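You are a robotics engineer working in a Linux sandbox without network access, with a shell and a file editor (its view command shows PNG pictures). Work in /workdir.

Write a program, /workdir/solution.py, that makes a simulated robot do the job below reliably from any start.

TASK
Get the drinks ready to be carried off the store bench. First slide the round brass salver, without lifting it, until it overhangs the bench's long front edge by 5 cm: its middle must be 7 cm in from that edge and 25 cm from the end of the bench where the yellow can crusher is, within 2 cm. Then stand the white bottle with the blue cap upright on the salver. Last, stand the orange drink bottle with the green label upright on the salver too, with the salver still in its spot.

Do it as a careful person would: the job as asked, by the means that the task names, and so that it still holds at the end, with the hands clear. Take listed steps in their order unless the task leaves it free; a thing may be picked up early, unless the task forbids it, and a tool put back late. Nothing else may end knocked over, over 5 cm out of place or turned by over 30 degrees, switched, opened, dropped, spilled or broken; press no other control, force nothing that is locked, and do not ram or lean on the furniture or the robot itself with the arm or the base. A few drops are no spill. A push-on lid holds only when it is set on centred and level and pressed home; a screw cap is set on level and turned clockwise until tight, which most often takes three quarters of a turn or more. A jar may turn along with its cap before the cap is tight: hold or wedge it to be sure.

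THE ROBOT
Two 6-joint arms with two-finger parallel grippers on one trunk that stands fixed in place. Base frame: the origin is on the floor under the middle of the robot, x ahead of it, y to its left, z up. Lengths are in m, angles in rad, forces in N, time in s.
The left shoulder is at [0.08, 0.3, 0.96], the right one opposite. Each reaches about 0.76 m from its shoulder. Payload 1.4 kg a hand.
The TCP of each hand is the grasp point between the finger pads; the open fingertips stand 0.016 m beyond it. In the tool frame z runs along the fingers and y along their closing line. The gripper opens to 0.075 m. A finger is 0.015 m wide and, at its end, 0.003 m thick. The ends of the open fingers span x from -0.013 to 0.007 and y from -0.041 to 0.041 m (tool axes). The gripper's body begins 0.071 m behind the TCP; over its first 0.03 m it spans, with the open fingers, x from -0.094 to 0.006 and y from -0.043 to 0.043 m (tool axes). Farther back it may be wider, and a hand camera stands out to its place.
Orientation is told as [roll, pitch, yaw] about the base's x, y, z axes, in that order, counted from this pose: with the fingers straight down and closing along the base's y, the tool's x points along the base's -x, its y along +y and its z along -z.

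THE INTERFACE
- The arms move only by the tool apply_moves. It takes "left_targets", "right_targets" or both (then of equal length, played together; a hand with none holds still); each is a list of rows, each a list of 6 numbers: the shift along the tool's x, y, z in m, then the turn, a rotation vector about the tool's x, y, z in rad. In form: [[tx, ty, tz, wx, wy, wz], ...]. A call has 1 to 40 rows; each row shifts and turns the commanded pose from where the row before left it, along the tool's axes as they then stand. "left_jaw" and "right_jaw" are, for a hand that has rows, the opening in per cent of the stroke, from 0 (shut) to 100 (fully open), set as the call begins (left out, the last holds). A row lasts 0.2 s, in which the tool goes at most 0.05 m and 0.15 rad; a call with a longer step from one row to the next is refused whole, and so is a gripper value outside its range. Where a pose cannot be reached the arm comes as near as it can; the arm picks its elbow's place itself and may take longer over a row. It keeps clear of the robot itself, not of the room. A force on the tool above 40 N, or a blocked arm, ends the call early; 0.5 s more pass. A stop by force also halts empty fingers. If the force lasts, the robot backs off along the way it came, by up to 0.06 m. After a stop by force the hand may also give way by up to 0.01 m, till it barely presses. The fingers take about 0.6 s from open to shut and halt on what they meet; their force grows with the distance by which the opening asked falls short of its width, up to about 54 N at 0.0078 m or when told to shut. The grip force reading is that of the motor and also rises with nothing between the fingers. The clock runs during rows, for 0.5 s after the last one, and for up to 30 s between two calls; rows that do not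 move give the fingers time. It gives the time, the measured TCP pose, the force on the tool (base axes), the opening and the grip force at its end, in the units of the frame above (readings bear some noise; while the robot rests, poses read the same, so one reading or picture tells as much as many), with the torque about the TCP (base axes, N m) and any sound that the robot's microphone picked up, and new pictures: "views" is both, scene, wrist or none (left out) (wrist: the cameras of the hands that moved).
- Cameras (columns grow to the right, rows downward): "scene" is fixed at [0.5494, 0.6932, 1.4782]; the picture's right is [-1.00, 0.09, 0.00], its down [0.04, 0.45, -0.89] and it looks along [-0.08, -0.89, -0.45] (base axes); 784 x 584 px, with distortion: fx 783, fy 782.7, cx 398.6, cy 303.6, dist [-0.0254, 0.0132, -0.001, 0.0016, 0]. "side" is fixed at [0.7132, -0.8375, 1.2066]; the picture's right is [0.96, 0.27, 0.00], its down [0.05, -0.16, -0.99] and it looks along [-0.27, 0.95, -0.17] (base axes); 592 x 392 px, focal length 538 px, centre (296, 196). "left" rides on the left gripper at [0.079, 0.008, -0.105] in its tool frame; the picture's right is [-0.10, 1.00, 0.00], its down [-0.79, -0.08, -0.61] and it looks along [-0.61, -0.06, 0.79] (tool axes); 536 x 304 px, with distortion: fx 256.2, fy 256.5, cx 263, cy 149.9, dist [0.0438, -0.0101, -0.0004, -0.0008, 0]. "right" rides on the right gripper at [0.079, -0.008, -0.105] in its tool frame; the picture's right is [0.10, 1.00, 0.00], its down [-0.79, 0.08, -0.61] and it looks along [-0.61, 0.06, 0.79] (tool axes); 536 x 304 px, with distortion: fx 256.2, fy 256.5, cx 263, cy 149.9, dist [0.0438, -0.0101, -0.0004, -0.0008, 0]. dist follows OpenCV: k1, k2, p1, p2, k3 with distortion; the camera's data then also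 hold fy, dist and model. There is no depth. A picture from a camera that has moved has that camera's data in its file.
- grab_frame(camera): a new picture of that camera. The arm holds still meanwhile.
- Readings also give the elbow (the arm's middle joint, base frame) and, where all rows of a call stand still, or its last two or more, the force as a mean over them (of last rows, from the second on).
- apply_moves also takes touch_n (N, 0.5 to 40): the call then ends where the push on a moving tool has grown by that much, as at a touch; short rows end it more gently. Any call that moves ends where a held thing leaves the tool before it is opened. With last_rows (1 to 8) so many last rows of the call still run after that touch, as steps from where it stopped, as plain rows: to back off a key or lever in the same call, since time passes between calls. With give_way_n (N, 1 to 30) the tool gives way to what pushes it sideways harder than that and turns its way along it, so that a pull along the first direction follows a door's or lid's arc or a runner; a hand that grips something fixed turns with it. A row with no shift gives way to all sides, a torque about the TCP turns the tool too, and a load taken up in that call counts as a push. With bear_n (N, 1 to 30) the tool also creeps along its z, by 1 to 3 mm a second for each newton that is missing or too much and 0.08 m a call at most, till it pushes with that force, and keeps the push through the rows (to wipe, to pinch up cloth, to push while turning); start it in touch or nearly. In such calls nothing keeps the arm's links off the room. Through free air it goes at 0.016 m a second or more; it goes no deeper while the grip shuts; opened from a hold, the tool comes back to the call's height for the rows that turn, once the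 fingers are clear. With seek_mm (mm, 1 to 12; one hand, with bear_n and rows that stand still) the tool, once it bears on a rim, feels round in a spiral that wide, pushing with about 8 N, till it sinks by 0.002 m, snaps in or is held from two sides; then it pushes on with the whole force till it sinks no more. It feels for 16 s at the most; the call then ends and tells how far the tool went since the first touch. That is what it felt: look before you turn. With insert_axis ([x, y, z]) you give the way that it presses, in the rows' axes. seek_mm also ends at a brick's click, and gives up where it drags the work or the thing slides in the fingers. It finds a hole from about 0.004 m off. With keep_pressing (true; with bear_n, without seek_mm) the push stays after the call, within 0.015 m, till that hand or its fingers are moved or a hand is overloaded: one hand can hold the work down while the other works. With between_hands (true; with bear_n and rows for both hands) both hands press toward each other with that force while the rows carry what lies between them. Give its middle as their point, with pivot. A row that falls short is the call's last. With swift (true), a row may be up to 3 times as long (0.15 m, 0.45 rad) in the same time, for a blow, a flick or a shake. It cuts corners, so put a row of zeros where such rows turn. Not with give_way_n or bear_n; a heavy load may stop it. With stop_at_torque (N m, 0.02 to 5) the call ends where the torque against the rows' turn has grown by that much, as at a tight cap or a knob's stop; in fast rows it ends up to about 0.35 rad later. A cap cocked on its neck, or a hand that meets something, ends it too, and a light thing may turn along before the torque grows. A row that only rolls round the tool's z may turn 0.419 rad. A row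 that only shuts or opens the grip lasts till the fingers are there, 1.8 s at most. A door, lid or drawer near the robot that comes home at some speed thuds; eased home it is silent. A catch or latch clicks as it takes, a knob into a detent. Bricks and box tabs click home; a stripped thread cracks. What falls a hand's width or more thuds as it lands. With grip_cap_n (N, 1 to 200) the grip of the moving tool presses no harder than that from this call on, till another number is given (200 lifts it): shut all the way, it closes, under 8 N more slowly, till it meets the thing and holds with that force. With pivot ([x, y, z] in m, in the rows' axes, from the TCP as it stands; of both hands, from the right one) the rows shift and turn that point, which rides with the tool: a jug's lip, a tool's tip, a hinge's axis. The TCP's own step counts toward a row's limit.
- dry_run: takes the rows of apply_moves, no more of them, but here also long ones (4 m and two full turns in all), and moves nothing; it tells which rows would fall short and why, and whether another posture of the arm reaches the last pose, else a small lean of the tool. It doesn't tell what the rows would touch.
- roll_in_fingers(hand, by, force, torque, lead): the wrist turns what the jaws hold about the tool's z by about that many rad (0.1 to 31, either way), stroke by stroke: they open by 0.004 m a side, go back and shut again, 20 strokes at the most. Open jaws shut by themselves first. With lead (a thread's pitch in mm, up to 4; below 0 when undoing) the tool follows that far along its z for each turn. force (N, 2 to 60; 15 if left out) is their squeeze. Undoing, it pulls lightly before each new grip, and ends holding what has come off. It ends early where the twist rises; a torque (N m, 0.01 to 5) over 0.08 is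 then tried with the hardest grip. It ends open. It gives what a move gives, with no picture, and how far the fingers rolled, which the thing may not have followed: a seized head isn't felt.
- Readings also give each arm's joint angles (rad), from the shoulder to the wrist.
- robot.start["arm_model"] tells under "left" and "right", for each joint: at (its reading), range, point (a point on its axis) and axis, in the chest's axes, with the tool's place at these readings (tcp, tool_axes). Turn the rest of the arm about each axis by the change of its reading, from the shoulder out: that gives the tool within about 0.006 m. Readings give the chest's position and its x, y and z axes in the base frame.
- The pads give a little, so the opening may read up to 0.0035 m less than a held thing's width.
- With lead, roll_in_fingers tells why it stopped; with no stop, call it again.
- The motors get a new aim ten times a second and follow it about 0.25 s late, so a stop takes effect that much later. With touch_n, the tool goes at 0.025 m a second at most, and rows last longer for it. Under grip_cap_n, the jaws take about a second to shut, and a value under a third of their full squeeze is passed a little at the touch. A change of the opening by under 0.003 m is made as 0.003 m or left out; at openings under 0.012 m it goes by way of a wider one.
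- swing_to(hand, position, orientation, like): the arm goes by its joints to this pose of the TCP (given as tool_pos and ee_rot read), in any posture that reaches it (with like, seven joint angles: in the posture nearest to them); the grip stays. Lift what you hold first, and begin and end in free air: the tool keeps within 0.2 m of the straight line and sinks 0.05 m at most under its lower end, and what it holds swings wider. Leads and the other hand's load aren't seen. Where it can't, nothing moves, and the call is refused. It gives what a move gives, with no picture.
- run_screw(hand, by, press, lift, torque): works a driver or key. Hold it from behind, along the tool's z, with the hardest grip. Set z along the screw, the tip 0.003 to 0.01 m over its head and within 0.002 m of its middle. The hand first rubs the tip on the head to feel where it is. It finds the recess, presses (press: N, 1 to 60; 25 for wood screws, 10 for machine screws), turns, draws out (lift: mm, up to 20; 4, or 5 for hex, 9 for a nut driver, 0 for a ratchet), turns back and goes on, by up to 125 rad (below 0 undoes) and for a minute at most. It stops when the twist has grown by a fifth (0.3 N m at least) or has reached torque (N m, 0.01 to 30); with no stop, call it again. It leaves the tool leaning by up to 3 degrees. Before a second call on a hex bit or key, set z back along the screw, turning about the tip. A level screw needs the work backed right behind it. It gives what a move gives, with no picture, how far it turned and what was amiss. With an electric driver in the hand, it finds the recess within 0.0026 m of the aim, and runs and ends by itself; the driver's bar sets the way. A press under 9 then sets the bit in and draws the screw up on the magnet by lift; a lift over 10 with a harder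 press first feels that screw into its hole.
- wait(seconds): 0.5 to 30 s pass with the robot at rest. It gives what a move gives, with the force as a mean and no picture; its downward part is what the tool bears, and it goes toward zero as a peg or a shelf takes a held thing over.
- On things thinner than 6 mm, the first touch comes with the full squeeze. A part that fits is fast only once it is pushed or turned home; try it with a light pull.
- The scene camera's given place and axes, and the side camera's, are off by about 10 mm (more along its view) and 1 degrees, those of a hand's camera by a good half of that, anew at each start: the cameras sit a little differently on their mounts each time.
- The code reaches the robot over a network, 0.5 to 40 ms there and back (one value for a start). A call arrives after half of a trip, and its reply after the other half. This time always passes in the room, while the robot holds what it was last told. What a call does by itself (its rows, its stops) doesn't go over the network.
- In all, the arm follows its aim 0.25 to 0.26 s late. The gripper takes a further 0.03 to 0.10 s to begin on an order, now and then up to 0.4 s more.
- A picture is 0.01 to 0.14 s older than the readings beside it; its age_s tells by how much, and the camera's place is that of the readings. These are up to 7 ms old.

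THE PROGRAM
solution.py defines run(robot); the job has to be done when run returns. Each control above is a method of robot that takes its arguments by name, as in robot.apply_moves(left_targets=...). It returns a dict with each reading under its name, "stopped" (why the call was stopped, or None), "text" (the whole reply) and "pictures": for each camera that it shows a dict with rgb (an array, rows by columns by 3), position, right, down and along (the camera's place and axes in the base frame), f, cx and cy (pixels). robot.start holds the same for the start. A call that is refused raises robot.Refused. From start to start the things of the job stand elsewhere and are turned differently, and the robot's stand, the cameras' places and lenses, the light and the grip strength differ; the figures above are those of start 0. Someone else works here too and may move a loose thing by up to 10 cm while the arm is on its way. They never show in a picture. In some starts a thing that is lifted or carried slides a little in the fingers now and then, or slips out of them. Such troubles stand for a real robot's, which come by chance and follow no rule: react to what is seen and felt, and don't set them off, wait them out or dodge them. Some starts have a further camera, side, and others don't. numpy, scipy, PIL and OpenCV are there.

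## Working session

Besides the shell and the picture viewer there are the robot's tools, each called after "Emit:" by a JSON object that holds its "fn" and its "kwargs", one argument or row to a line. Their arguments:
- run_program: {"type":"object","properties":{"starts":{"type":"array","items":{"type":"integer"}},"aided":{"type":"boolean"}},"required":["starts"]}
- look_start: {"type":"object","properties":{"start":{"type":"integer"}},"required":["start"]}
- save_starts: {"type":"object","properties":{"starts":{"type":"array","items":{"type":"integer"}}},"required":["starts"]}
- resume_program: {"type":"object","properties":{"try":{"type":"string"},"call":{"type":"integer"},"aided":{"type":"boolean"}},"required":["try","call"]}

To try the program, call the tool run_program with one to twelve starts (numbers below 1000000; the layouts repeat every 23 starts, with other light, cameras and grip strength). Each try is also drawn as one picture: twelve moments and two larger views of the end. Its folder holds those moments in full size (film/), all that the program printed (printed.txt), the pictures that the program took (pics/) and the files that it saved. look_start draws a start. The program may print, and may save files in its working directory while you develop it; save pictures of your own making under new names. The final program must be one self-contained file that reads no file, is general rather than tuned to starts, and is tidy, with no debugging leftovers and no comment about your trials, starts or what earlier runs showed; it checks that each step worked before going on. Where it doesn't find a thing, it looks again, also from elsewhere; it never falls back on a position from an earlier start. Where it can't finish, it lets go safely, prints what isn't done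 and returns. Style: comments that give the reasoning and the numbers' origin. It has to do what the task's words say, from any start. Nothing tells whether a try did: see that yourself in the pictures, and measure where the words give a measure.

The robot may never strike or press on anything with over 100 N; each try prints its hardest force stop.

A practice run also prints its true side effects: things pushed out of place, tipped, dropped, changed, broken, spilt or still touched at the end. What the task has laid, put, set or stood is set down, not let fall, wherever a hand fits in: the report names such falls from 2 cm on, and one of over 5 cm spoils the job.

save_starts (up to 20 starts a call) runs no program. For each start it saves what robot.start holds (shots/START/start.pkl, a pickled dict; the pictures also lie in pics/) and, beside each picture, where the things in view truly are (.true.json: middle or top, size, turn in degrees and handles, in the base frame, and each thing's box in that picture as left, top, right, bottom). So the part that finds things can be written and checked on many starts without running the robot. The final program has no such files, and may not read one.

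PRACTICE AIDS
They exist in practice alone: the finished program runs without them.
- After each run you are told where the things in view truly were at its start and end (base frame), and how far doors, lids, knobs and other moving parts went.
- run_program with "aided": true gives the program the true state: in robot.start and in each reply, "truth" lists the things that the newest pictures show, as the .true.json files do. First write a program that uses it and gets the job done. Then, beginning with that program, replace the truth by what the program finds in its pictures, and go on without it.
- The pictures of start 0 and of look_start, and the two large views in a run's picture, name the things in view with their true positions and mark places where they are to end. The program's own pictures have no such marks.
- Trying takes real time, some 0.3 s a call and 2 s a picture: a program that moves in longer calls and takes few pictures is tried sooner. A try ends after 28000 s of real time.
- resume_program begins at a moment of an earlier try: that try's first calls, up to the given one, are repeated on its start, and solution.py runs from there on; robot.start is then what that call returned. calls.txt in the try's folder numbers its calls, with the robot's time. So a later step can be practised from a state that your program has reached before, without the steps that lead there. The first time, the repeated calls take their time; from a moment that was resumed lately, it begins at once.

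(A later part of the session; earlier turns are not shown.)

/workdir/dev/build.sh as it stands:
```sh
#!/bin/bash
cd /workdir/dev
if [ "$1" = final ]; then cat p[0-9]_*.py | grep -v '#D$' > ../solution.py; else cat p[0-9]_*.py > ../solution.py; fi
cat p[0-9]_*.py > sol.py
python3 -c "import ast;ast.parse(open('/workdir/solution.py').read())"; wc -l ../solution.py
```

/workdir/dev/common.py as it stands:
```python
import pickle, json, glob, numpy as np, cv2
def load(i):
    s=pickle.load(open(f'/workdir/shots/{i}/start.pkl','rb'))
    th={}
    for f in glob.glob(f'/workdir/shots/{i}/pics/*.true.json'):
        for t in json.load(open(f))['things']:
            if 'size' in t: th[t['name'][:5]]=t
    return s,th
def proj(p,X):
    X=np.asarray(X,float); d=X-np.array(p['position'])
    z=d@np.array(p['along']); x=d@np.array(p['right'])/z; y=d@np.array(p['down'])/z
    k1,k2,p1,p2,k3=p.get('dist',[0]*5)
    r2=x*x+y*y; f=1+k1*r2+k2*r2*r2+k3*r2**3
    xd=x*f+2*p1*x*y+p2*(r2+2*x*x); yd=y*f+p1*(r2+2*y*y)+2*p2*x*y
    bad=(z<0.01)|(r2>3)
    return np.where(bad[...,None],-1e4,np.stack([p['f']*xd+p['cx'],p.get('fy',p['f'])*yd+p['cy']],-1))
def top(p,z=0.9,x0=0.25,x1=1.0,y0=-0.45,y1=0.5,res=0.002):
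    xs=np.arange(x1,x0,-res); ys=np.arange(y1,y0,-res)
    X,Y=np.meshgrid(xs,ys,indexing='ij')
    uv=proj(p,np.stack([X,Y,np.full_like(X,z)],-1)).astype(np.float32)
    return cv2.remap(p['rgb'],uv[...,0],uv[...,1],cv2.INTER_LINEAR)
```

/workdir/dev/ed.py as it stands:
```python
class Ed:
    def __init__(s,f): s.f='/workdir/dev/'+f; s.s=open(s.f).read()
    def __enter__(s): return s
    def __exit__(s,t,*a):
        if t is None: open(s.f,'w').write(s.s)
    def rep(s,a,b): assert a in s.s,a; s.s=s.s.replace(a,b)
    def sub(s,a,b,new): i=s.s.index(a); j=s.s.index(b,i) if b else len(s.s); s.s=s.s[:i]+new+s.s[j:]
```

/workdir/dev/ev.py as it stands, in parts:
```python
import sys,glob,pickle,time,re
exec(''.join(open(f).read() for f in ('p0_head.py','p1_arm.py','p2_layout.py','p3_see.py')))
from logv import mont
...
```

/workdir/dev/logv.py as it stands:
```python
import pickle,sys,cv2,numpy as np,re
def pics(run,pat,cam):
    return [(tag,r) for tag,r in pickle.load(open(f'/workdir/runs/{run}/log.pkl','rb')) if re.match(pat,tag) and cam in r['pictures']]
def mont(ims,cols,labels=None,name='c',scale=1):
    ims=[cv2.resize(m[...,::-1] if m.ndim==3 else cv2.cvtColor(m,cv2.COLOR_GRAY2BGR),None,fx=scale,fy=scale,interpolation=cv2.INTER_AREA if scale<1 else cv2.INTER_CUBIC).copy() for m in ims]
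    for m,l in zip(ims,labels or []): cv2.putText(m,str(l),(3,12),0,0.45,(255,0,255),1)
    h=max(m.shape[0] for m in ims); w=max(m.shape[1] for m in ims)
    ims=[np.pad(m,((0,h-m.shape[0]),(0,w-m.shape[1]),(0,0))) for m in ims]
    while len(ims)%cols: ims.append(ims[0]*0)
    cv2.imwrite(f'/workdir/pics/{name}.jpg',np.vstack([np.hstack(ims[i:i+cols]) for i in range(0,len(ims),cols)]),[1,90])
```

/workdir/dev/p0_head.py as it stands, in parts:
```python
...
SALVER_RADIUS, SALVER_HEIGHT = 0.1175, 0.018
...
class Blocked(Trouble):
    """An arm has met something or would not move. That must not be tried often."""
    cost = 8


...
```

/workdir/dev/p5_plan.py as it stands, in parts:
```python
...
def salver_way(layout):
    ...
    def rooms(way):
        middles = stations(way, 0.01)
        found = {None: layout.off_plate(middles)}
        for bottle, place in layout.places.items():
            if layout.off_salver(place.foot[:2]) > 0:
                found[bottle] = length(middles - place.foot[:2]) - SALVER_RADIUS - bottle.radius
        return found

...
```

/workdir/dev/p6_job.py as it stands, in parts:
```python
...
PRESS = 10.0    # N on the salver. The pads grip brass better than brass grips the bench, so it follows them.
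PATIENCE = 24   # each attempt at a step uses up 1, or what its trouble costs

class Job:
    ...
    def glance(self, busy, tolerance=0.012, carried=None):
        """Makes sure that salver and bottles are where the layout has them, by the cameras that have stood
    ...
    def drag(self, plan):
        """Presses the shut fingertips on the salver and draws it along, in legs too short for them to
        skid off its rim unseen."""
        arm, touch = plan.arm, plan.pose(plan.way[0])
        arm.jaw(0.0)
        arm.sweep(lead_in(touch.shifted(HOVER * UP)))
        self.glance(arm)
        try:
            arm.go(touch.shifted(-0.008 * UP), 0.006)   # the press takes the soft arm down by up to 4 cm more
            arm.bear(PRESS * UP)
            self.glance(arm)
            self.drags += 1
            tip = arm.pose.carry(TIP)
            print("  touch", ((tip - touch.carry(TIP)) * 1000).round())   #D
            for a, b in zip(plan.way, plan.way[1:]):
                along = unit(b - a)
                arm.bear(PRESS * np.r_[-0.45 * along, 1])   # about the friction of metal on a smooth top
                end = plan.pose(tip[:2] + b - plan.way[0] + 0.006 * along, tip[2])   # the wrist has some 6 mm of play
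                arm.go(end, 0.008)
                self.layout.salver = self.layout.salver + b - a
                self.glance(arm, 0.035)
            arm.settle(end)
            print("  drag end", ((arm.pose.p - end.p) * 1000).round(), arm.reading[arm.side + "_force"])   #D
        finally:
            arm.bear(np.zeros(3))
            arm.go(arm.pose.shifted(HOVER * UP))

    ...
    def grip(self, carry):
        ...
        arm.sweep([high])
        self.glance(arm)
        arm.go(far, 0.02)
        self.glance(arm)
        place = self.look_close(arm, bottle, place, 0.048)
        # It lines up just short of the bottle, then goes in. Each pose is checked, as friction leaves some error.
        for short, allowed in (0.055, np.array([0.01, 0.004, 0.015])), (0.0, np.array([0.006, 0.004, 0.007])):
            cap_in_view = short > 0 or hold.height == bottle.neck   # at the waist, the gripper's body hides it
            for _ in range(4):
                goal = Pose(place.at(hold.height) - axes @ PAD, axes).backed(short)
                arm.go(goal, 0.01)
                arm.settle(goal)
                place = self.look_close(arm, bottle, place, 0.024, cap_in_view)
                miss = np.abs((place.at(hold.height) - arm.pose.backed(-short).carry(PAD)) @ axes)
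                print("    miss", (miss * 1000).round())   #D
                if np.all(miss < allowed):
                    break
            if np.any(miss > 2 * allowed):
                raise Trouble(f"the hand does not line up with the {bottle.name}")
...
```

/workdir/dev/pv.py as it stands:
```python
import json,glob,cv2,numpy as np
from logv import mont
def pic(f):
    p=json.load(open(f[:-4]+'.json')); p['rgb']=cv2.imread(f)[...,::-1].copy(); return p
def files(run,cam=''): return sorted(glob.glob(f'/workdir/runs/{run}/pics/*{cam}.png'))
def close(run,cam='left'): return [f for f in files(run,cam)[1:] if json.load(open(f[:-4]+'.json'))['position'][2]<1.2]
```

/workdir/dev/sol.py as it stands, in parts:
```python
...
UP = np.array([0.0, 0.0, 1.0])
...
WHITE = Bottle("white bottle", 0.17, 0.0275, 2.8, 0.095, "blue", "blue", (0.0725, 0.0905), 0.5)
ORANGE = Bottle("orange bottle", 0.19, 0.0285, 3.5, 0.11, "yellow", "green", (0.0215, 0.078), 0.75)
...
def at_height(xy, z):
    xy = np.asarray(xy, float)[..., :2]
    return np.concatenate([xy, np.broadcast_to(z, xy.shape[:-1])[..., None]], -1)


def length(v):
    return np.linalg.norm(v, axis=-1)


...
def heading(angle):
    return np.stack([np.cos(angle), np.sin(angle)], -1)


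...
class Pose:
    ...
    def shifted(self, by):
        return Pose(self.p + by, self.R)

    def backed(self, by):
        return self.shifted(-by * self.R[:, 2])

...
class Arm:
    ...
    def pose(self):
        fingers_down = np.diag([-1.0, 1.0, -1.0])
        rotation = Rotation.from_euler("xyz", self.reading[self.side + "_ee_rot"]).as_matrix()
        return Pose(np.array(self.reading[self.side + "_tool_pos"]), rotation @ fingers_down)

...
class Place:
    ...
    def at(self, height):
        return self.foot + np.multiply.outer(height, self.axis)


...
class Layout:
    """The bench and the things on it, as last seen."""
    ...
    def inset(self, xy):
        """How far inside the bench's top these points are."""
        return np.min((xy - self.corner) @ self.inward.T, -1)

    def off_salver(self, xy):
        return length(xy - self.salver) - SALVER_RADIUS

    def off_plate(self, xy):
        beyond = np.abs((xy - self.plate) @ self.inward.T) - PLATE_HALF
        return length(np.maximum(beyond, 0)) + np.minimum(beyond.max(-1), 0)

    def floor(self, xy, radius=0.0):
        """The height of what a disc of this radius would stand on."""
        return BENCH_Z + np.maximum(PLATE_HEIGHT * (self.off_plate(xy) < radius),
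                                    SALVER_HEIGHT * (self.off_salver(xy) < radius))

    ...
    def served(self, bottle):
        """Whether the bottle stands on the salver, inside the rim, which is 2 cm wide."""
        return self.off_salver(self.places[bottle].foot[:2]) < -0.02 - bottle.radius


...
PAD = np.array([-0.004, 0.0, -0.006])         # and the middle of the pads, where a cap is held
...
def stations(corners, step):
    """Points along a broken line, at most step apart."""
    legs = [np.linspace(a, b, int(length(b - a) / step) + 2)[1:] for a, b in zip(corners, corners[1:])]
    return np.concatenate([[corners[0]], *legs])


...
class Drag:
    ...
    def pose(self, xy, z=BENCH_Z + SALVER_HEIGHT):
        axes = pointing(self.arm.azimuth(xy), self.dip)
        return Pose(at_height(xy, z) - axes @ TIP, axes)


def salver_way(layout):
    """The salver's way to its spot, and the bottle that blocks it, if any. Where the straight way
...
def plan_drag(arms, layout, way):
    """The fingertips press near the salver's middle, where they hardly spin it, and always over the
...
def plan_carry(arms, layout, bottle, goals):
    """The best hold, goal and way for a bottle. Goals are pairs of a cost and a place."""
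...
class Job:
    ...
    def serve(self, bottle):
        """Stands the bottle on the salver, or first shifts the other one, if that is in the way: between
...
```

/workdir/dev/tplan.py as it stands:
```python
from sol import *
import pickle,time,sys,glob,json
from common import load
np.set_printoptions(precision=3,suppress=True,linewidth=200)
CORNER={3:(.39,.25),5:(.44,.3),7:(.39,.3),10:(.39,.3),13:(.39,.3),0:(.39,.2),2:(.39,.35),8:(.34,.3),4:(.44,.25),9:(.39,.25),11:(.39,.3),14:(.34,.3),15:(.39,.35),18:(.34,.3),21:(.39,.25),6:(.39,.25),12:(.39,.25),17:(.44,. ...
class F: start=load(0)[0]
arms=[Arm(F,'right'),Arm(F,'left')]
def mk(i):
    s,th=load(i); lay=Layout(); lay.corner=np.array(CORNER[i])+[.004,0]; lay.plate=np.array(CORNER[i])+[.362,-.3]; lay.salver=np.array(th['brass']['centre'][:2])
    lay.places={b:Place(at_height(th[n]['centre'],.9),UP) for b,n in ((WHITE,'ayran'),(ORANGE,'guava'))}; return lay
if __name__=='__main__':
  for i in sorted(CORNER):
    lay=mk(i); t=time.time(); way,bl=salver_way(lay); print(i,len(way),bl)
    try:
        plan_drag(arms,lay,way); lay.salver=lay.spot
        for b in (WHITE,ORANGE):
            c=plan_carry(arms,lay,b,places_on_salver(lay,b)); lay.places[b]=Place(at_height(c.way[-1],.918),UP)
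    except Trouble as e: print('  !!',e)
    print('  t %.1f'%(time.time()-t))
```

Emit:
{"fn": "resume_program", "kwargs": {
  "try": "021_start55",
  "call": 34
}}

```text
start 55: the program ran to its end; ended at 269 s after 187 calls; force stops 0; side effects: none; picture: runs/023_start55/film.png
truly, at the start (base frame, m): brass salver middle [0.524, -0.181, 0.909], turned 10.0 degrees; ayran bottle middle [0.585, 0.205, 0.985], turned -102.0 degrees; guava drink bottle middle [0.675, 0.144, 0.995], turned 155.0 degrees
truly, at the end (base frame, m): brass salver middle [0.553, -0.199, 0.911], turned 9.0 degrees; store bench top [0.67, -0.8, 0.9], turned 90.0 degrees; ayran bottle middle [0.585, 0.205, 0.985], turned -102.0 degrees; guava drink bottle middle [0.675, 0.144, 0.995], turned 155.0 degrees; calculator middle [0.85, -0.288, 0.91], turned -100.0 degrees; can crusher lever middle [0.782, -0.05, 1.248], turned to -0.0 degrees (shut 0.0, open 88.0); tape dispenser middle [0.9, 0.14, 0.936], turned -180.0 degrees
truly, parts that move: can crusher lever turns from 0 (shut) to 88 (open) degrees: -0 at the start, -0 to -0 on the way, -0 at the end
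10 60 [-0.6  0.8] z -3 tip 41 sal 20 twist [-1.6 -1.2 -1.1] [0.3, -5.9, 11.7] settled tip 53 sal 29 dz -1
10 60 [1.  0.2] z -3 tip 49 sal 17 twist [-1.3  0.7 -0.7] [-10.4, -2.6, 7.7] settled tip 60 sal 17 dz 1
16 60 [0.3 1. ] z -4 tip 40 sal 0 twist [-2.   0.8 -1.2] [-7.0, -8.2, 15.3] settled tip 52 sal -1 dz 1
16 60 [0.3 1. ] z -4 tip 41 sal 0 twist [-2.1  0.6 -1.1] [-6.3, -7.1, 16.7] settled tip 58 sal 0 dz 1
22 60 [0.3 1. ] z -7 tip 40 sal 0 twist [-2.3 -0.1 -1.2] [-6.3, -10.5, 22.9] settled tip 55 sal 0 dz 2
22 60 [0.3 1. ] z -6 tip 40 sal 0 twist [-3.1  0.2 -1.1] [-6.2, -9.6, 22.1] settled tip 56 sal 1 dz 1
6 60 [0.3 0.9] z -2 tip 40 sal 0 twist [-2.1  0.7 -1.1] [-5.7, -4.9, 6.2] settled tip 53 sal 0 dz 1
6 60 [0.4 0.9] z -1 tip 42 sal 0 twist [-1.4  0.8 -1. ] [-8.7, -4.0, 5.4] settled tip 56 sal 0 dz 1
10 66 [0.3 1. ] z -2 tip 36 sal 1 twist [-2.8  1.  -1.5] [-10.6, -7.5, 8.0] settled tip 60 sal 2 dz 1
10 66 [0.4 0.9] z -2 tip 38 sal 1 twist [-2.6  1.  -1.1] [-10.2, -6.4, 7.3] settled tip 54 sal 1 dz 1
10 55 [0.5 0.9] z -2 tip 40 sal 0 twist [-2.3  1.1 -1.5] [-8.1, -5.4, 8.9] settled tip 61 sal 0 dz 2
10 55 [0.4 0.9] z -2 tip 39 sal 0 twist [-1.9  0.7 -1.1] [-7.9, -6.3, 9.0] settled tip 55 sal 0 dz 1
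16 55 [0.4 0.9] z -4 tip 42 sal 0 twist [-2.   0.6 -0.9] [-7.6, -6.7, 16.7] settled tip 55 sal 0 dz 2
16 55 [0.4 0.9] z -4 tip 40 sal -1 twist [-2.1  0.9 -1.1] [-7.5, -7.7, 17.0] settled tip 56 sal 0 dz 2
10 60 [0.4 0.9] z -2 tip 40 sal 0 twist [-1.7  1.  -1.3] [-2.6, -4.4, 10.6] settled tip 53 sal 0 dz 1
10 60 [0.4 0.9] z -2 tip 40 sal -0 twist [-1.8  0.8 -1.4] [-8.5, -5.8, 9.3] settled tip 60 sal -0 dz 2
```

```bash
cd /workdir/dev && python3 - <<'E'
from ed import Ed
with Ed('p5_plan.py') as e:
    e.rep('{None: layout.off_plate(middles)}','{None: layout.off_plate(middles) - SALVER_RADIUS}')
with Ed('p6_job.py') as e:
    e.rep('self.glance(arm, 0.035)','self.glance(arm, 0.04)   # the soft arm alone lets it trail by up to 3 cm')
    e.rep('PATIENCE = 24 ','PATIENCE = 30 ')
with Ed('p0_head.py') as e:
    e.rep('cost = 8','cost = 10')
E
./build.sh; cat tdrag.py; cat truth.py | head -20
```

```text
1269 ../solution.py
from tplan import *
import sol
rng=np.random.default_rng(0)
sol.print=lambda *a:None
for i in sorted(CORNER):
    o=[]
    for k in range(7):
        lay=mk(i)
        while k:
            s=lay.salver+heading(rng.uniform(0,6.28))*rng.uniform(.05,.1)
            if lay.inset(s)>0.05 and lay.off_plate(s)>0.118 and all(length(s-p.foot[:2])>0.15 for p in lay.places.values()): lay.salver=s; break
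        way,bl=salver_way(lay); t=time.time()
        try:
            d=plan_drag(arms,lay,way); o.append('%s%d/%d%s%s'%(d.arm.side[0],round(d.dip/DEG),1000*length(d.way[0]-way[0]),'h' if length(d.way[-1]-d.way[0])<length(way[-1]-way[0])-.005 else '','B' if bl else ''))
        except NoWay: o.append('NO%s'%lay.salver)
    print(i,*o,'%.1f'%(time.time()-t))
CORNER={0:(.39,.2),1:(.39,.3),2:(.39,.35),3:(.39,.25),4:(.44,.25),5:(.44,.3),6:(.39,.25),7:(.39,.3),8:(.34,.3),9:(.39,.25),10:(.39,.3),11:(.39,.3),12:(.39,.25),13:(.39,.3),14:(.34,.3),15:(.39,.35),16:(.39,.3),17:(.44,.15),18:(.34,.3),19:(.39,.3),20:(.39,.2),21:(.39,.25),22:(.34,.3)}
END={'012':{2:(465,102),4:(519,-5),8:(421,49),11:(463,50)},
'013':{0:(460,-43),1:(465,51),6:(471,-1),7:(466,51),9:(472,0),10:(465,49),12:(465,-1),13:(466,52),14:(416,47),15:(464,105)},
'014':{0:(462,-49),1:(464,53),3:(464,-5),5:(519,55),16:(460,52),17:(513,-93),18:(416,47),19:(470,49),20:(462,-52),21:(465,3),22:(418,44)}}
```

```bash
cd /workdir/dev && cat > tdrag.py <<'E'
from tplan import *
import sol,collections
from multiprocessing import Pool
sol.print=lambda *a:None
def job(i):
    o=[]; rng=np.random.default_rng(i)
    for k in range(16):
        lay=mk(i)
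        while k:
            s=lay.salver+heading(rng.uniform(0,6.28))*rng.uniform(.05,.1)
            if lay.inset(s)>0.05 and lay.off_plate(s)>0.118 and all(length(s-p.foot[:2])>0.15 for p in lay.places.values()): lay.salver=s; break
        way,bl=salver_way(lay); room=lay.off_plate(stations(way,.005)).min()-SALVER_RADIUS
        try:
            d=plan_drag(arms,lay,way); t='%d%s%s'%(1000*length(d.way[0]-way[0])+.5,'h' if length(d.way[-1]-d.way[0])<length(way[-1]-way[0])-.005 else '','B' if bl else '')
        except NoWay: t='NO'
        o.append((t,len(way),room,i,lay.salver))
    return o
with Pool(2) as p: O=sum(p.map(job,sorted(CORNER)),[])
print(collections.Counter(o[0] for o in O),collections.Counter(o[1] for o in O),np.percentile([o[2] for o in O],[0,2,10]))
for o in O:
    if o[0] in('NO',) or 'h' in o[0] or '85' in o[0]: print(o[0],o[3],o[4],end='; ')
E
time python3 tdrag.py
```

```text
Counter({'0': 282, '30': 25, '55': 13}) Counter({2: 246, 3: 74}) [-0.009  0.001  0.006]
real	0m32.886s
user	1m3.477s
sys	0m0.702s
```

Emit:
{"fn": "run_program", "kwargs": {
  "starts": [57,58,59,60,61,62,63,64,65,66,67,68]
}}

```text
start 57: the program ran to its end; ended at 167 s after 147 calls; force stops 0; side effects: none; picture: runs/024_start57/film.png
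truly, at the start (base frame, m): brass salver middle [0.506, -0.162, 0.909], turned -180.0 degrees; ayran bottle middle [0.644, 0.277, 0.985], turned 89.0 degrees; guava drink bottle middle [0.63, 0.135, 0.995], turned -24.0 degrees
truly, at the end (base frame, m): brass salver middle [0.464, 0.055, 0.909], turned -178.0 degrees; store bench top [0.67, -0.75, 0.9], turned 90.0 degrees; ayran bottle middle [0.471, 0.007, 1.003], turned 59.0 degrees; guava drink bottle middle [0.465, 0.099, 1.013], turned -29.0 degrees
truly, parts that move: can crusher lever turns from 0 (shut) to 88 (open) degrees: -0 at the start, -0 to -0 on the way, -0 at the end

start 58: the program ran to its end; ended at 203 s after 172 calls; force stops 0; side effects: none; picture: runs/024_start58/film.png
truly, at the start (base frame, m): brass salver middle [0.516, -0.204, 0.909], turned -168.0 degrees; ayran bottle middle [0.509, 0.2, 0.985], turned -68.0 degrees; guava drink bottle middle [0.743, 0.218, 0.995], turned 98.0 degrees
truly, at the end (base frame, m): brass salver middle [0.459, -0.003, 0.909], turned -158.0 degrees; store bench top [0.67, -0.8, 0.9], turned 90.0 degrees; ayran bottle middle [0.456, -0.061, 1.003], turned -100.0 degrees; guava drink bottle middle [0.463, 0.048, 1.013], turned 76.0 degrees
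truly, parts that move: can crusher lever turns from 0 (shut) to 88 (open) degrees: -0 at the start, -0 to -0 on the way, -0 at the end

start 59: the program ran to its end; ended at 133 s after 115 calls; force stops 0; side effects: none; picture: runs/024_start59/film.png
truly, at the start (base frame, m): brass salver middle [0.504, -0.077, 0.909], turned 166.0 degrees; ayran bottle middle [0.497, 0.247, 0.985], turned 82.0 degrees; guava drink bottle middle [0.731, 0.199, 0.995], turned -37.0 degrees
truly, at the end (base frame, m): brass salver middle [0.465, 0.05, 0.909], turned 172.0 degrees; store bench top [0.67, -0.75, 0.9], turned 90.0 degrees; ayran bottle middle [0.469, 0.002, 1.003], turned 54.0 degrees; guava drink bottle middle [0.464, 0.106, 1.013], turned -55.0 degrees
truly, parts that move: can crusher lever turns from 0 (shut) to 88 (open) degrees: -0 at the start, -0 to -0 on the way, -0 at the end

start 60: the program ran to its end; ended at 159 s after 137 calls; force stops 0; side effects: none; picture: runs/024_start60/film.png
truly, at the start (base frame, m): brass salver middle [0.461, -0.109, 0.909], turned -164.0 degrees; ayran bottle middle [0.394, 0.246, 0.985], turned -117.0 degrees; guava drink bottle middle [0.61, 0.146, 0.995], turned -32.0 degrees
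truly, at the end (base frame, m): brass salver middle [0.41, 0.049, 0.909], turned -157.0 degrees; store bench top [0.62, -0.75, 0.9], turned 90.0 degrees; ayran bottle middle [0.415, 0.006, 1.003], turned -150.0 degrees; guava drink bottle middle [0.409, 0.101, 1.013], turned -76.0 degrees
truly, parts that move: can crusher lever turns from 0 (shut) to 88 (open) degrees: -0 at the start, -0 to -0 on the way, -0 at the end

start 61: the program ran to its end; ended at 138 s after 111 calls; force stops 0; side effects: none; picture: runs/024_start61/film.png
truly, at the start (base frame, m): brass salver middle [0.505, -0.001, 0.909], turned 105.0 degrees; ayran bottle middle [0.601, 0.317, 0.985], turned 7.0 degrees; guava drink bottle middle [0.775, 0.284, 0.995], turned -12.0 degrees; store bench door 2 middle [0.433, -0.44, 0.483], turned to 0.0 degrees (shut 0.0, open 88.0)
truly, at the end (base frame, m): brass salver middle [0.464, 0.103, 0.909], turned 110.0 degrees; store bench top [0.67, -0.7, 0.9], turned 90.0 degrees; ayran bottle middle [0.469, 0.051, 1.003], turned -24.0 degrees; guava drink bottle middle [0.461, 0.151, 1.013], turned -30.0 degrees
truly, parts that move: store bench door 2 turns from 0 (shut) to 88 (open) degrees: 0 at the start, 0 to 0 on the way, 0 at the end; can crusher lever turns from 0 (shut) to 88 (open) degrees: -0 at the start, -0 to -0 on the way, -0 at the end

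start 62: the program ran to its end; ended at 131 s after 116 calls; force stops 0; side effects: none; picture: runs/024_start62/film.png
truly, at the start (base frame, m): brass salver middle [0.5, -0.083, 0.909], turned 90.0 degrees; ayran bottle middle [0.493, 0.25, 0.985], turned 152.0 degrees; guava drink bottle middle [0.61, 0.231, 0.995], turned -133.0 degrees
truly, at the end (base frame, m): brass salver middle [0.467, 0.046, 0.909], turned 94.0 degrees; store bench top [0.67, -0.75, 0.9], turned 90.0 degrees; ayran bottle middle [0.473, 0.004, 1.003], turned 120.0 degrees; guava drink bottle middle [0.468, 0.104, 1.013], turned 177.0 degrees
truly, parts that move: can crusher lever turns from 0 (shut) to 88 (open) degrees: -0 at the start, -0 to -0 on the way, -0 at the end

start 63: the program ran to its end; ended at 161 s after 130 calls; force stops 0; side effects: none; picture: runs/024_start63/film.png
truly, at the start (base frame, m): brass salver middle [0.56, -0.148, 0.909], turned -7.0 degrees; ayran bottle middle [0.476, 0.075, 0.985], turned 92.0 degrees; guava drink bottle middle [0.771, 0.112, 0.995], turned 34.0 degrees; store bench door 1 middle [0.483, -0.12, 0.483], turned to 0.0 degrees (shut 0.0, open 88.0)
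truly, at the end (base frame, m): brass salver middle [0.506, -0.103, 0.909], turned -6.0 degrees; store bench top [0.72, -0.9, 0.9], turned 90.0 degrees; ayran bottle middle [0.514, -0.149, 1.003], turned 71.0 degrees; guava drink bottle middle [0.515, -0.051, 1.013], turned 19.0 degrees
truly, parts that move: store bench door 1 turns from 0 (shut) to 88 (open) degrees: 0 at the start, 0 to 0 on the way, 0 at the end; can crusher lever turns from 0 (shut) to 88 (open) degrees: -0 at the start, -0 to -0 on the way, -0 at the end

start 64: the program ran to its end; ended at 200 s after 177 calls; force stops 0; side effects: none; picture: runs/024_start64/film.png
truly, at the start (base frame, m): brass salver middle [0.458, -0.161, 0.909], turned -100.0 degrees; ayran bottle middle [0.428, 0.254, 0.985], turned 97.0 degrees; guava drink bottle middle [0.591, 0.251, 0.995], turned 0.0 degrees; store bench door 2 middle [0.383, -0.49, 0.483], turned to 0.0 degrees (shut 0.0, open 88.0)
truly, at the end (base frame, m): brass salver middle [0.412, 0.048, 0.909], turned -88.0 degrees; store bench top [0.62, -0.75, 0.9], turned 90.0 degrees; ayran bottle middle [0.417, 0.005, 1.003], turned 70.0 degrees; guava drink bottle middle [0.41, 0.096, 1.013], turned -57.0 degrees
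truly, parts that move: store bench door 2 turns from 0 (shut) to 88 (open) degrees: 0 at the start, 0 to 0 on the way, 0 at the end; can crusher lever turns from 0 (shut) to 88 (open) degrees: -0 at the start, -0 to -0 on the way, -0 at the end
white, the white bottle has slid in the fingers.

start 65: the program ran to its end; ended at 135 s after 119 calls; force stops 0; side effects: none; picture: runs/024_start65/film.png
truly, at the start (base frame, m): brass salver middle [0.5, -0.055, 0.909], turned 90.0 degrees; ayran bottle middle [0.53, 0.233, 0.985], turned -64.0 degrees; guava drink bottle middle [0.641, 0.207, 0.995], turned 146.0 degrees
truly, at the end (base frame, m): brass salver middle [0.465, 0.055, 0.909], turned 97.0 degrees; store bench top [0.67, -0.75, 0.9], turned 90.0 degrees; ayran bottle middle [0.469, 0.004, 1.003], turned -92.0 degrees; guava drink bottle middle [0.464, 0.105, 1.013], turned 129.0 degrees
truly, parts that move: can crusher lever turns from 0 (shut) to 88 (open) degrees: -0 at the start, -0 to -0 on the way, -0 at the end

start 66: the program ran to its end; ended at 159 s after 136 calls; force stops 0; side effects: none; picture: runs/024_start66/film.png
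truly, at the start (base frame, m): brass salver middle [0.522, -0.2, 0.91], turned 90.0 degrees; ayran bottle middle [0.53, 0.113, 0.985], turned 78.0 degrees; guava drink bottle middle [0.695, 0.084, 0.995], turned -45.0 degrees
truly, at the end (base frame, m): brass salver middle [0.465, -0.048, 0.909], turned 94.0 degrees; ayran bottle middle [0.468, -0.096, 1.003], turned 69.0 degrees; guava drink bottle middle [0.463, 0.002, 1.013], turned -63.0 degrees
truly, parts that move: can crusher lever turns from 0 (shut) to 88 (open) degrees: -0 at the start, -0 to -0 on the way, -0 at the end
white, the hand does not line up with the white bottle.

start 67: the program ran to its end; ended at 125 s after 106 calls; force stops 0; side effects: none; picture: runs/024_start67/film.png
truly, at the start (base frame, m): brass salver middle [0.499, -0.067, 0.909], turned 86.0 degrees; ayran bottle middle [0.441, 0.189, 0.985], turned 158.0 degrees; guava drink bottle middle [0.741, 0.162, 0.995], turned -180.0 degrees
truly, at the end (base frame, m): brass salver middle [0.467, 0.001, 0.909], turned 89.0 degrees; ayran bottle middle [0.472, -0.042, 1.003], turned 134.0 degrees; guava drink bottle middle [0.46, 0.048, 1.013], turned 120.0 degrees
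truly, parts that move: can crusher lever turns from 0 (shut) to 88 (open) degrees: -0 at the start, -0 to -0 on the way, -0 at the end

start 68: the program ran to its end; ended at 196 s after 168 calls; force stops 0; side effects: none; picture: runs/024_start68/film.png
truly, at the start (base frame, m): brass salver middle [0.458, -0.084, 0.909], turned 1.0 degrees; ayran bottle middle [0.514, 0.219, 0.985], turned 21.0 degrees; guava drink bottle middle [0.67, 0.121, 0.995], turned -51.0 degrees
truly, at the end (base frame, m): brass salver middle [0.414, 0.046, 0.909], turned 5.0 degrees; store bench top [0.62, -0.75, 0.9], turned 90.0 degrees; ayran bottle middle [0.427, 0.006, 1.003], turned -8.0 degrees; guava drink bottle middle [0.419, 0.09, 1.013], turned -97.0 degrees
truly, parts that move: can crusher lever turns from 0 (shut) to 88 (open) degrees: -0 at the start, -0 to -0 on the way, -0 at the end
white,  row 2 (left hand): the held thing left the tool.
white,  row 2 (left hand): the held thing left the tool.
```

```bash
cd /workdir/dev && python3 sumr.py 024 | sed -E 's/ [Zz]-?[0-9]( |$)/ /g; s/ [Zz]-?[0-9]( |$)/ /g; s/ g5[0-9]//g'
```

```text
57 (44,-210) R60d (3,-11) L65d (1,3) L24W.... Z4 s1 (2,5) L30O.. s2 (2,4)
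58 (57,-200) R65d (-3,-11) R65d (8,7) R60d (-2,-2) L24W... z9 s1 (-2,-1) L13O.. h5 h6 h6 h6 h5 s4 (-2,-2)
59 (41,-125) R60d (2,1) L24W.. z6 s1 (2,2) L13O.. Z-13 z2 s3 (2,1)
60 (49,-155) R65d (6,-8) L70d (-3,0) L24W.. z-1 s4 (-2,4) L24O... z3 s2 (-2,2)
61 (44,-103) L60d (4,0) L24W.. Z4 h2 s3 (4,3) L-8On.. g27 Z-14 z2 s3 (4,2)
62 (38,-129) R60d (5,-2) L24W... z10 s1 (4,-3) L24O.. z8 s1 (5,-4)
63 (48,-51) R60d (8,8) R65d (-1,1) L24W.. z13 s1 (-1,-0) L-8On.. g26 Z-14 h-2 z-13 h-2 z-3 s8 s0 (-0,-0)
64 (48,-212) R65d (-0,-8) L70d (1,-4) L24W... h28 <slip: gap 0.0439 here 0 safe 0 of 19> s1 !! (1,-3) L24W... z5 s2 (0,-4) L24O.. Z0 h4 s1 (-1,-6)
65 (38,-104) R60d (3,5) L24W...... s1 (4,5) L24O.. z6 s2 (4,4)
66 (58,-148) R65d (1,3) L24W..... !! (2,3) L24W.. z10 s1 (3,1) L18O.. Z3 s7 (3,0)
67 (38,-64) R65d (6,3) L24W.. s2 (6,4) L13O.. Z-10 z6 h5 s6 (7,4)
68 (47,-129) R65d (2,-1) L24W.. <slip: gap 0.0272 here 0 safe 0 of 19> s0 !! (2,-2) L24W.. <slip: gap 0.0267 here 0 safe 0 of 19> s0 !! (2,-1) L24W.. z4 h2 s2 (1,-2) L24O.. Z3 h4 h13 h13 s3 (3,-3)
```

```bash
cd /workdir/dev && for s in 57 65 66; do awk '/STEP standing the white/{n++} /STEP standing the orange/{exit} n>=1' ../runs/024_start$s/log.txt | grep -E "cap|band|miss" | tr -s ' ' | tr '\n' ' ' | cut -c1-700; echo; done; python3 - <<'E'
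from pv import *
import os
sel=close('024_start65')[:6]+close('024_start66')[:6]
mont([pic(f)['rgb'][:,118:418] for f in sel],6,[os.path.basename(f) for f in sel],scale=.85)
E
```

```text
 cap [ 9. -2. 2.] 0.96  band 0.00 -16  cap [4. 0. 1.] 0.86  band 0.61 3  miss [5. 3. 3.]  band 0.46 11  miss [ 3. 11. 1.]  band 0.47 -6  miss [1. 6. 0.]  band 0.52 -2  miss [0. 4. 0.] 

 cap [-8. -5. 5.] 0.94  band 0.00 -16  cap [ 2. -1. 1.] 0.81  band 0.31 4  miss [1. 4. 1.]  cap [2. 0. 0.] 0.82  band 0.27 4  miss [2. 1. 2.]  band 0.33 9  miss [ 2. 10. 1.]  band 0.38 -7  miss [2. 5. 0.]  band 0.37 -4  miss [1. 6. 0.]  band 0.32 0  miss [1. 2. 0.] 

 cap [-1. -4. -0.] 0.97  band 0.00 -16  cap [2. 1. 1.] 0.83  band 0.55 2  miss [0. 1. 1.]  band 0.45 10  miss [1. 9. 1.]  band 0.49 -10  miss [0. 7. 0.]  band 0.44 10  miss [ 0. 10. 1.]  band 0.49 -10  miss [0. 8. 0.]  cap [-2. -2. 0.] 0.97  band 0.00 -16  cap [ 4. -1. -0.] 0.83  band 0.59 2  miss [0. 2. 3.]  band 0.51 -4  miss [3. 4. 0.] 
```

View /workdir/pics/c.jpg

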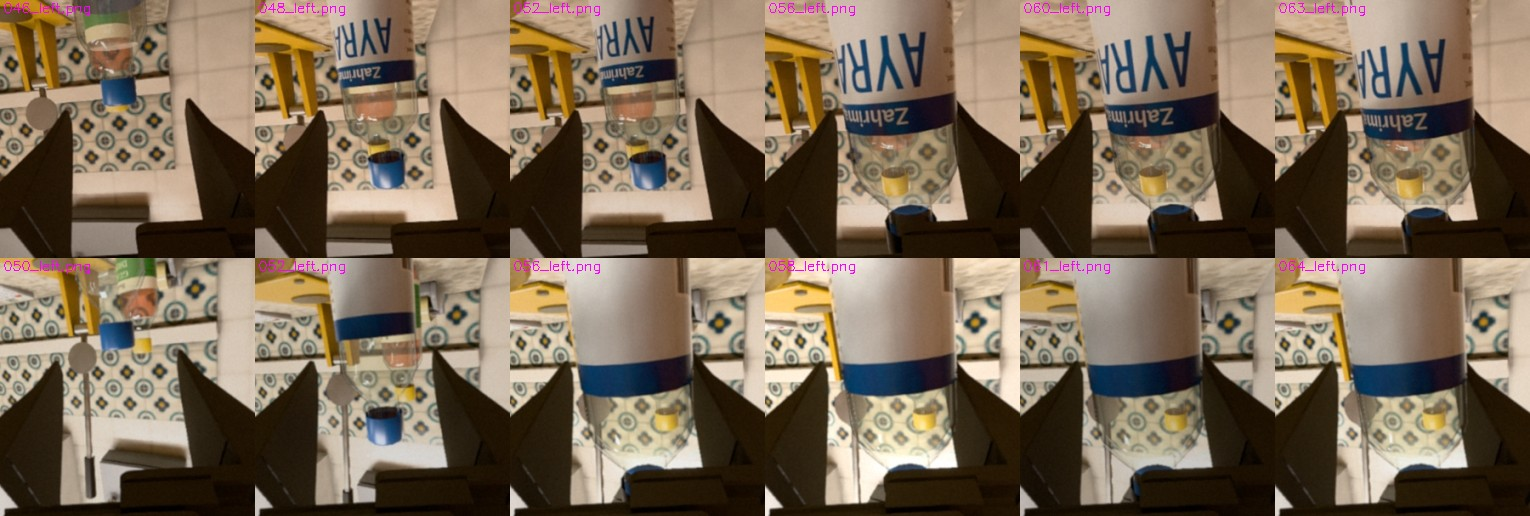

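```bash
cd /workdir/dev && python3 - <<'E'
from ed import Ed
with Ed('p6_job.py') as e:
    e.rep('''            for _ in range(4):
                goal = Pose(place.at(hold.height) - axes @ PAD, axes).backed(short)
''','''            for share in 1.0, 0.6, 0.6, 0.6, 0.6:   # with the wrist's play added, a whole correction overshoots
                goal = Pose(place.at(hold.height) - axes @ PAD, axes).backed(short)
                goal = goal.shifted((1 - share) * (arm.pose.p - goal.p))
''')
E
./build.sh
cat > s2.sh <<'E'
#!/bin/bash
cd /workdir/dev; python3 sumr.py $1 | sed -E ':a; s/ ([Zz]-?[0-9]|h-?[0-9]|s[0-7]|g5[0-9])( |$)/ /; ta'
E
chmod +x s2.sh
```

```text
1270 ../solution.py
```

Emit:
{"fn": "run_program", "kwargs": {
  "starts": [69,70,71,72,73,74,75,76,77,78,79,80]
}}

```text
start 69: the program ran to its end; ended at 164 s after 138 calls; force stops 0; side effects: none; picture: runs/025_start69/film.png
truly, at the start (base frame, m): brass salver middle [0.514, -0.256, 0.909], turned 177.0 degrees; ayran bottle middle [0.515, 0.15, 0.985], turned -146.0 degrees; guava drink bottle middle [0.741, 0.045, 0.995], turned 37.0 degrees
truly, at the end (base frame, m): brass salver middle [0.463, -0.053, 0.909], turned -172.0 degrees; ayran bottle middle [0.466, -0.099, 1.003], turned -174.0 degrees; guava drink bottle middle [0.463, 0.002, 1.013], turned 20.0 degrees
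truly, parts that move: can crusher lever turns from 0 (shut) to 88 (open) degrees: -0 at the start, -0 to -0 on the way, -0 at the end
While sliding the salver to its spot, the salver is not where it should be.

start 70: the program ran to its end; ended at 133 s after 120 calls; force stops 0; side effects: none; picture: runs/025_start70/film.png
truly, at the start (base frame, m): brass salver middle [0.51, -0.145, 0.909], turned -92.0 degrees; ayran bottle middle [0.441, 0.244, 0.985], turned -121.0 degrees; guava drink bottle middle [0.677, 0.144, 0.995], turned 73.0 degrees
truly, at the end (base frame, m): brass salver middle [0.462, 0.054, 0.909], turned -86.0 degrees; store bench top [0.67, -0.75, 0.9], turned 90.0 degrees; ayran bottle middle [0.472, 0.015, 1.003], turned -150.0 degrees; guava drink bottle middle [0.458, 0.099, 1.013], turned 22.0 degrees
truly, parts that move: can crusher lever turns from 0 (shut) to 88 (open) degrees: -0 at the start, -0 to -0 on the way, -0 at the end

start 71: the program ran to its end; ended at 162 s after 132 calls; force stops 0; side effects: none; picture: runs/025_start71/film.png
truly, at the start (base frame, m): brass salver middle [0.503, 0.053, 0.909], turned 174.0 degrees; ayran bottle middle [0.471, 0.28, 0.985], turned 125.0 degrees; guava drink bottle middle [0.775, 0.263, 0.995], turned 73.0 degrees; store bench door 2 middle [0.433, -0.44, 0.483], turned to 0.0 degrees (shut 0.0, open 88.0)
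truly, at the end (base frame, m): brass salver middle [0.461, 0.102, 0.909], turned 175.0 degrees; store bench top [0.67, -0.7, 0.9], turned 90.0 degrees; ayran bottle middle [0.467, 0.056, 1.003], turned 93.0 degrees; guava drink bottle middle [0.46, 0.159, 1.013], turned 55.0 degrees
truly, parts that move: store bench door 2 turns from 0 (shut) to 88 (open) degrees: 0 at the start, 0 to 0 on the way, 0 at the end; can crusher lever turns from 0 (shut) to 88 (open) degrees: -0 at the start, -0 to -0 on the way, -0 at the end
white,  row 6 (left hand): the held thing left the tool.

start 72: the program ran to its end; ended at 132 s after 115 calls; force stops 0; side effects: none; picture: runs/025_start72/film.png
truly, at the start (base frame, m): brass salver middle [0.518, -0.157, 0.909], turned 76.0 degrees; store bench top [0.67, -0.8, 0.9], turned 90.0 degrees; ayran bottle middle [0.506, 0.213, 0.985], turned 123.0 degrees; guava drink bottle middle [0.659, 0.185, 0.995], turned -114.0 degrees
truly, at the end (base frame, m): brass salver middle [0.463, 0.002, 0.909], turned 81.0 degrees; store bench top [0.67, -0.8, 0.9], turned 90.0 degrees; ayran bottle middle [0.463, -0.046, 1.003], turned 94.0 degrees; guava drink bottle middle [0.461, 0.056, 1.013], turned -134.0 degrees
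truly, parts that move: can crusher lever turns from 0 (shut) to 88 (open) degrees: -0 at the start, -0 to -0 on the way, -0 at the end

start 73: the program ran to its end; ended at 191 s after 155 calls; force stops 0; side effects: none; picture: runs/025_start73/film.png
truly, at the start (base frame, m): brass salver middle [0.558, -0.136, 0.909], turned 11.0 degrees; ayran bottle middle [0.53, 0.216, 0.985], turned 6.0 degrees; guava drink bottle middle [0.736, 0.077, 0.995], turned -9.0 degrees
truly, at the end (base frame, m): brass salver middle [0.506, 0.006, 0.909], turned 13.0 degrees; store bench top [0.72, -0.8, 0.9], turned 90.0 degrees; ayran bottle middle [0.511, -0.038, 1.003], turned -21.0 degrees; guava drink bottle middle [0.504, 0.055, 1.013], turned -4.0 degrees
truly, parts that move: can crusher lever turns from 0 (shut) to 88 (open) degrees: -0 at the start, -0 to -0 on the way, -0 at the end

start 74: the program ran to its end; ended at 159 s after 132 calls; force stops 0; side effects: none; picture: runs/025_start74/film.png
truly, at the start (base frame, m): brass salver middle [0.55, -0.083, 0.909], turned 90.0 degrees; ayran bottle middle [0.564, 0.215, 0.985], turned 92.0 degrees; guava drink bottle middle [0.693, 0.233, 0.995], turned 170.0 degrees
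truly, at the end (base frame, m): brass salver middle [0.514, 0.047, 0.909], turned 82.0 degrees; store bench top [0.72, -0.75, 0.9], turned 90.0 degrees; ayran bottle middle [0.521, 0.005, 1.003], turned 69.0 degrees; guava drink bottle middle [0.514, 0.106, 1.013], turned 123.0 degrees
truly, parts that move: can crusher lever turns from 0 (shut) to 88 (open) degrees: -0 at the start, -0 to -0 on the way, -0 at the end

start 75: the program ran to its end; ended at 192 s after 166 calls; force stops 0; side effects: none; picture: runs/025_start75/film.png
truly, at the start (base frame, m): brass salver middle [0.491, -0.14, 0.909], turned -96.0 degrees; ayran bottle middle [0.502, 0.213, 0.985], turned -162.0 degrees; guava drink bottle middle [0.654, 0.074, 0.995], turned 113.0 degrees
truly, at the end (base frame, m): brass salver middle [0.463, 0.002, 0.909], turned -97.0 degrees; store bench top [0.67, -0.8, 0.9], turned 90.0 degrees; ayran bottle middle [0.467, -0.037, 1.003], turned 168.0 degrees; guava drink bottle middle [0.456, 0.046, 1.013], turned 76.0 degrees
truly, parts that move: can crusher lever turns from 0 (shut) to 88 (open) degrees: -0 at the start, -0 to -0 on the way, -0 at the end
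orange,  row 5 (left hand): the held thing left the tool.

start 76: the program ran to its end; ended at 199 s after 175 calls; force stops 0; side effects: none; picture: runs/025_start76/film.png
truly, at the start (base frame, m): brass salver middle [0.5, -0.112, 0.909], turned -83.0 degrees; ayran bottle middle [0.537, 0.264, 0.985], turned -154.0 degrees; guava drink bottle middle [0.704, 0.148, 0.995], turned -93.0 degrees
truly, at the end (base frame, m): brass salver middle [0.464, 0.045, 0.909], turned -74.0 degrees; store bench top [0.67, -0.75, 0.9], turned 90.0 degrees; ayran bottle middle [0.476, 0.001, 1.003], turned 178.0 degrees; guava drink bottle middle [0.465, 0.095, 1.013], turned -114.0 degrees
truly, parts that move: can crusher lever turns from 0 (shut) to 88 (open) degrees: -0 at the start, -0 to -0 on the way, -0 at the end
orange,  row 4 (left hand): the held thing left the tool.
orange,  row 2 (left hand): the held thing left the tool.

start 77: the program ran to its end; ended at 163 s after 141 calls; force stops 0; side effects: none; picture: runs/025_start77/film.png
truly, at the start (base frame, m): brass salver middle [0.464, -0.154, 0.909], turned -94.0 degrees; store bench top [0.62, -0.75, 0.9], turned 90.0 degrees; ayran bottle middle [0.593, 0.193, 0.985], turned -16.0 degrees; guava drink bottle middle [0.618, 0.275, 0.995], turned 1.0 degrees
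truly, at the end (base frame, m): brass salver middle [0.414, 0.051, 0.909], turned -81.0 degrees; store bench top [0.62, -0.75, 0.9], turned 90.0 degrees; ayran bottle middle [0.416, 0.013, 1.003], turned -75.0 degrees; guava drink bottle middle [0.409, 0.111, 1.013], turned -54.0 degrees
truly, parts that move: can crusher lever turns from 0 (shut) to 88 (open) degrees: -0 at the start, -0 to -0 on the way, -0 at the end
While sliding the salver to its spot, the salver is not where it should be.

start 78: the program ran to its end; ended at 142 s after 126 calls; force stops 0; side effects: none; picture: runs/025_start78/film.png
truly, at the start (base frame, m): brass salver middle [0.524, -0.181, 0.909], turned 10.0 degrees; ayran bottle middle [0.585, 0.205, 0.985], turned -102.0 degrees; guava drink bottle middle [0.675, 0.144, 0.995], turned 155.0 degrees
truly, at the end (base frame, m): brass salver middle [0.46, -0.008, 0.909], turned 16.0 degrees; store bench top [0.67, -0.8, 0.9], turned 90.0 degrees; ayran bottle middle [0.464, -0.052, 1.003], turned -136.0 degrees; guava drink bottle middle [0.464, 0.05, 1.013], turned 122.0 degrees
truly, parts that move: can crusher lever turns from 0 (shut) to 88 (open) degrees: -0 at the start, -0 to -0 on the way, -0 at the end

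start 79: the program ran to its end; ended at 130 s after 111 calls; force stops 0; side effects: none; picture: runs/025_start79/film.png
truly, at the start (base frame, m): brass salver middle [0.493, -0.032, 0.909], turned 92.0 degrees; ayran bottle middle [0.459, 0.233, 0.985], turned -80.0 degrees; guava drink bottle middle [0.685, 0.263, 0.995], turned 164.0 degrees
truly, at the end (base frame, m): brass salver middle [0.468, 0.051, 0.909], turned 95.0 degrees; ayran bottle middle [0.477, 0.008, 1.003], turned -107.0 degrees; guava drink bottle middle [0.469, 0.107, 1.013], turned 111.0 degrees
truly, parts that move: can crusher lever turns from 0 (shut) to 88 (open) degrees: -0 at the start, -0 to -0 on the way, -0 at the end

start 80: the program ran to its end; ended at 235 s after 199 calls; force stops 0; side effects: none; picture: runs/025_start80/film.png
truly, at the start (base frame, m): brass salver middle [0.506, -0.162, 0.909], turned -180.0 degrees; ayran bottle middle [0.644, 0.277, 0.985], turned 89.0 degrees; guava drink bottle middle [0.63, 0.135, 0.995], turned -24.0 degrees
truly, at the end (base frame, m): brass salver middle [0.465, 0.047, 0.909], turned -175.0 degrees; store bench top [0.67, -0.75, 0.9], turned 90.0 degrees; ayran bottle middle [0.469, -0.006, 1.003], turned 56.0 degrees; guava drink bottle middle [0.462, 0.094, 1.013], turned -31.0 degrees
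truly, parts that move: can crusher lever turns from 0 (shut) to 88 (open) degrees: -0 at the start, -0 to -0 on the way, -0 at the end
white, the white bottle has slid in the fingers.
orange,  row 3 (left hand): the held thing left the tool.
```

```bash
/workdir/dev/s2.sh 025
```

```text
69 (51,-202) R65d !! (61,-272) R65d (0,-2) L24W.. (1,-2) L-8On.. g25 z-14 (1,-2)
70 (49,-193) R60d (-1,4) L24W.. (-1,3) L24O.. z-10 (-0,4)
71 (41,-47) L60d (-1,4) L24W.. <slip: gap 0.0245 here 0 safe 0 of 17> !! (-1,3) L24W.. (-1,4) L13O.. Z-14 z-11 (-1,2)
72 (53,-155) R60d (-2,2) L24W.. (-2,2) L24O.. Z-12 (-2,1)
73 (54,-139) R60d (-5,7) R60d (7,-3) L60d (-4,4) L24W.. (-1,1) L-8On.. g29 (-6,3)
74 (37,-132) R60d (5,-6) L60d (1,-2) L24W.. z11 (2,-2) L24O.. (2,-3)
75 (28,-136) R65d (7,-6) R65d (1,2) L24W... z10 (0,3) L24O.. <slip: gap 0.0292 here 0 safe 0 of 15> !! (1,3) L24O... s9 (2,2)
76 (40,-157) R60d (1,-4) L24W.. (1,-3) L18O.. <slip: gap 0.0 here 3 safe 3 of 19> !! (1,-3) L24O.. <slip: gap 0.0 here 1 safe 1 of 17> !! (1,-4) L24O.. (1,-4)
77 (53,-204) R65d !! (89,-282) R65d (3,1) L24W.. (5,1) L24O.. (2,2)
78 (63,-177) R65d (-1,-6) L24W.. (-2,-6) L24O.. (-1,-7)
79 (30,-80) R60d (6,1) L24W.. (6,2) L24O... z-11 (7,2)
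80 (45,-212) R60d (2,-12) L65d (3,-3) L24W.. h19 <slip: gap 0.0525 here 0 safe 0 of 25> !! (3,-3) L24W.... (4,-3) L24O.. <slip: gap 0.0221 here 0 safe 0 of 13> !! (3,-2) L24O.. (4,-5)
```

```bash
cd /workdir/dev && cat > trand.py <<'E'
from tplan import arms
import sol,collections,glob,json,re
from sol import *
from truth import CORNER
from multiprocessing import Pool
import tplan
sol.print=lambda *a:None
K=[tplan.mk(i) for i in sorted(tplan.CORNER)]
def job(i):
    rng=np.random.default_rng(i); pick=lambda:K[rng.integers(len(K))]
    L=Layout(); L.corner=np.array(pick().corner,float); L.plate=L.corner+[.36,-.3]; L.salver=L.spot+rng.normal(0,.003,2)
    while True:
        P={}
        for b in WHITE,ORANGE:
            k=pick(); P[b]=k.places[b].foot[:2]-k.corner+L.corner+rng.normal(0,.015,2)
        if length(P[WHITE]-P[ORANGE])>0.08 and all(L.inset(p)>.022 and L.off_plate(p)>.035 and L.off_salver(p)>.04 for p in P.values()) and P[ORANGE][0]<0.79: break
    L.places={b:Place(at_height(p,.9),UP) for b,p in P.items()}; log=[]
    class J(Job):
        def __init__(s): s.arms,s.layout=arms,L
        def move(s,b,goals):
            c=plan_carry(arms,L,b,goals); L.places[b]=Place(at_height(c.way[-1],L.floor(c.way[-1])),UP)
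            log.append(b.name[0]+('n' if c.hold.height==b.neck else '')+('' if L.served(b) else '-'))
    try:
        for _ in range(6):
            todo=[b for b in (WHITE,ORANGE) if not L.served(b)]
            if todo: J().serve(todo[0])
    except NoWay: log.append('NO')
    return ' '.join(log),L.corner,P[WHITE],P[ORANGE]
with Pool(2) as p: O=p.map(job,range(300))
print(collections.Counter(o[0] for o in O))
for o in [o for o in O if 'NO' in o[0] or len(o[0])>12][:8]: print(*o)
E
time timeout 570 python3 trand.py
```

```text
Counter({'w o': 278, 'w on': 20, 'w w w w w w': 2})
real	3m44.441s
user	7m9.987s
sys	0m0.138s
```

```bash
cd /workdir/dev && sed -i "s/len(o\[0\])>12/len(o[0])>9/; s/return ' '.join(log),L.corner/return ' '.join(log),i,L.corner/" trand.py && time timeout 570 python3 trand.py; python3 - <<'E'
import tplan,numpy as np
from sol import *
print([(tuple(np.round(k.places[ORANGE].foot[:2],2).tolist()),round(float(length(k.places[ORANGE].foot[:2]-tplan.arms[1].foot)),2)) for k in map(tplan.mk,(0,2,4,12,15,17))],tplan.arms[1].foot)
E
```

```text
Counter({'w o': 278, 'w on': 20, 'w w w w w w': 2})
w w w w w w 32 [0.444 0.15 ] [0.566 0.103] [0.779 0.005]
w w w w w w 124 [0.444 0.15 ] [0.524 0.09 ] [0.781 0.041]
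[((0.74, 0.04), 0.73), ((0.78, 0.26), 0.72), ((0.74, 0.08), 0.71), ((0.74, 0.22), 0.69), ((0.78, 0.28), 0.72), ((0.77, 0.11), 0.74)] [0.06 0.3 ]
real	4m7.294s
user	7m55.049s
sys	0m0.200s
```

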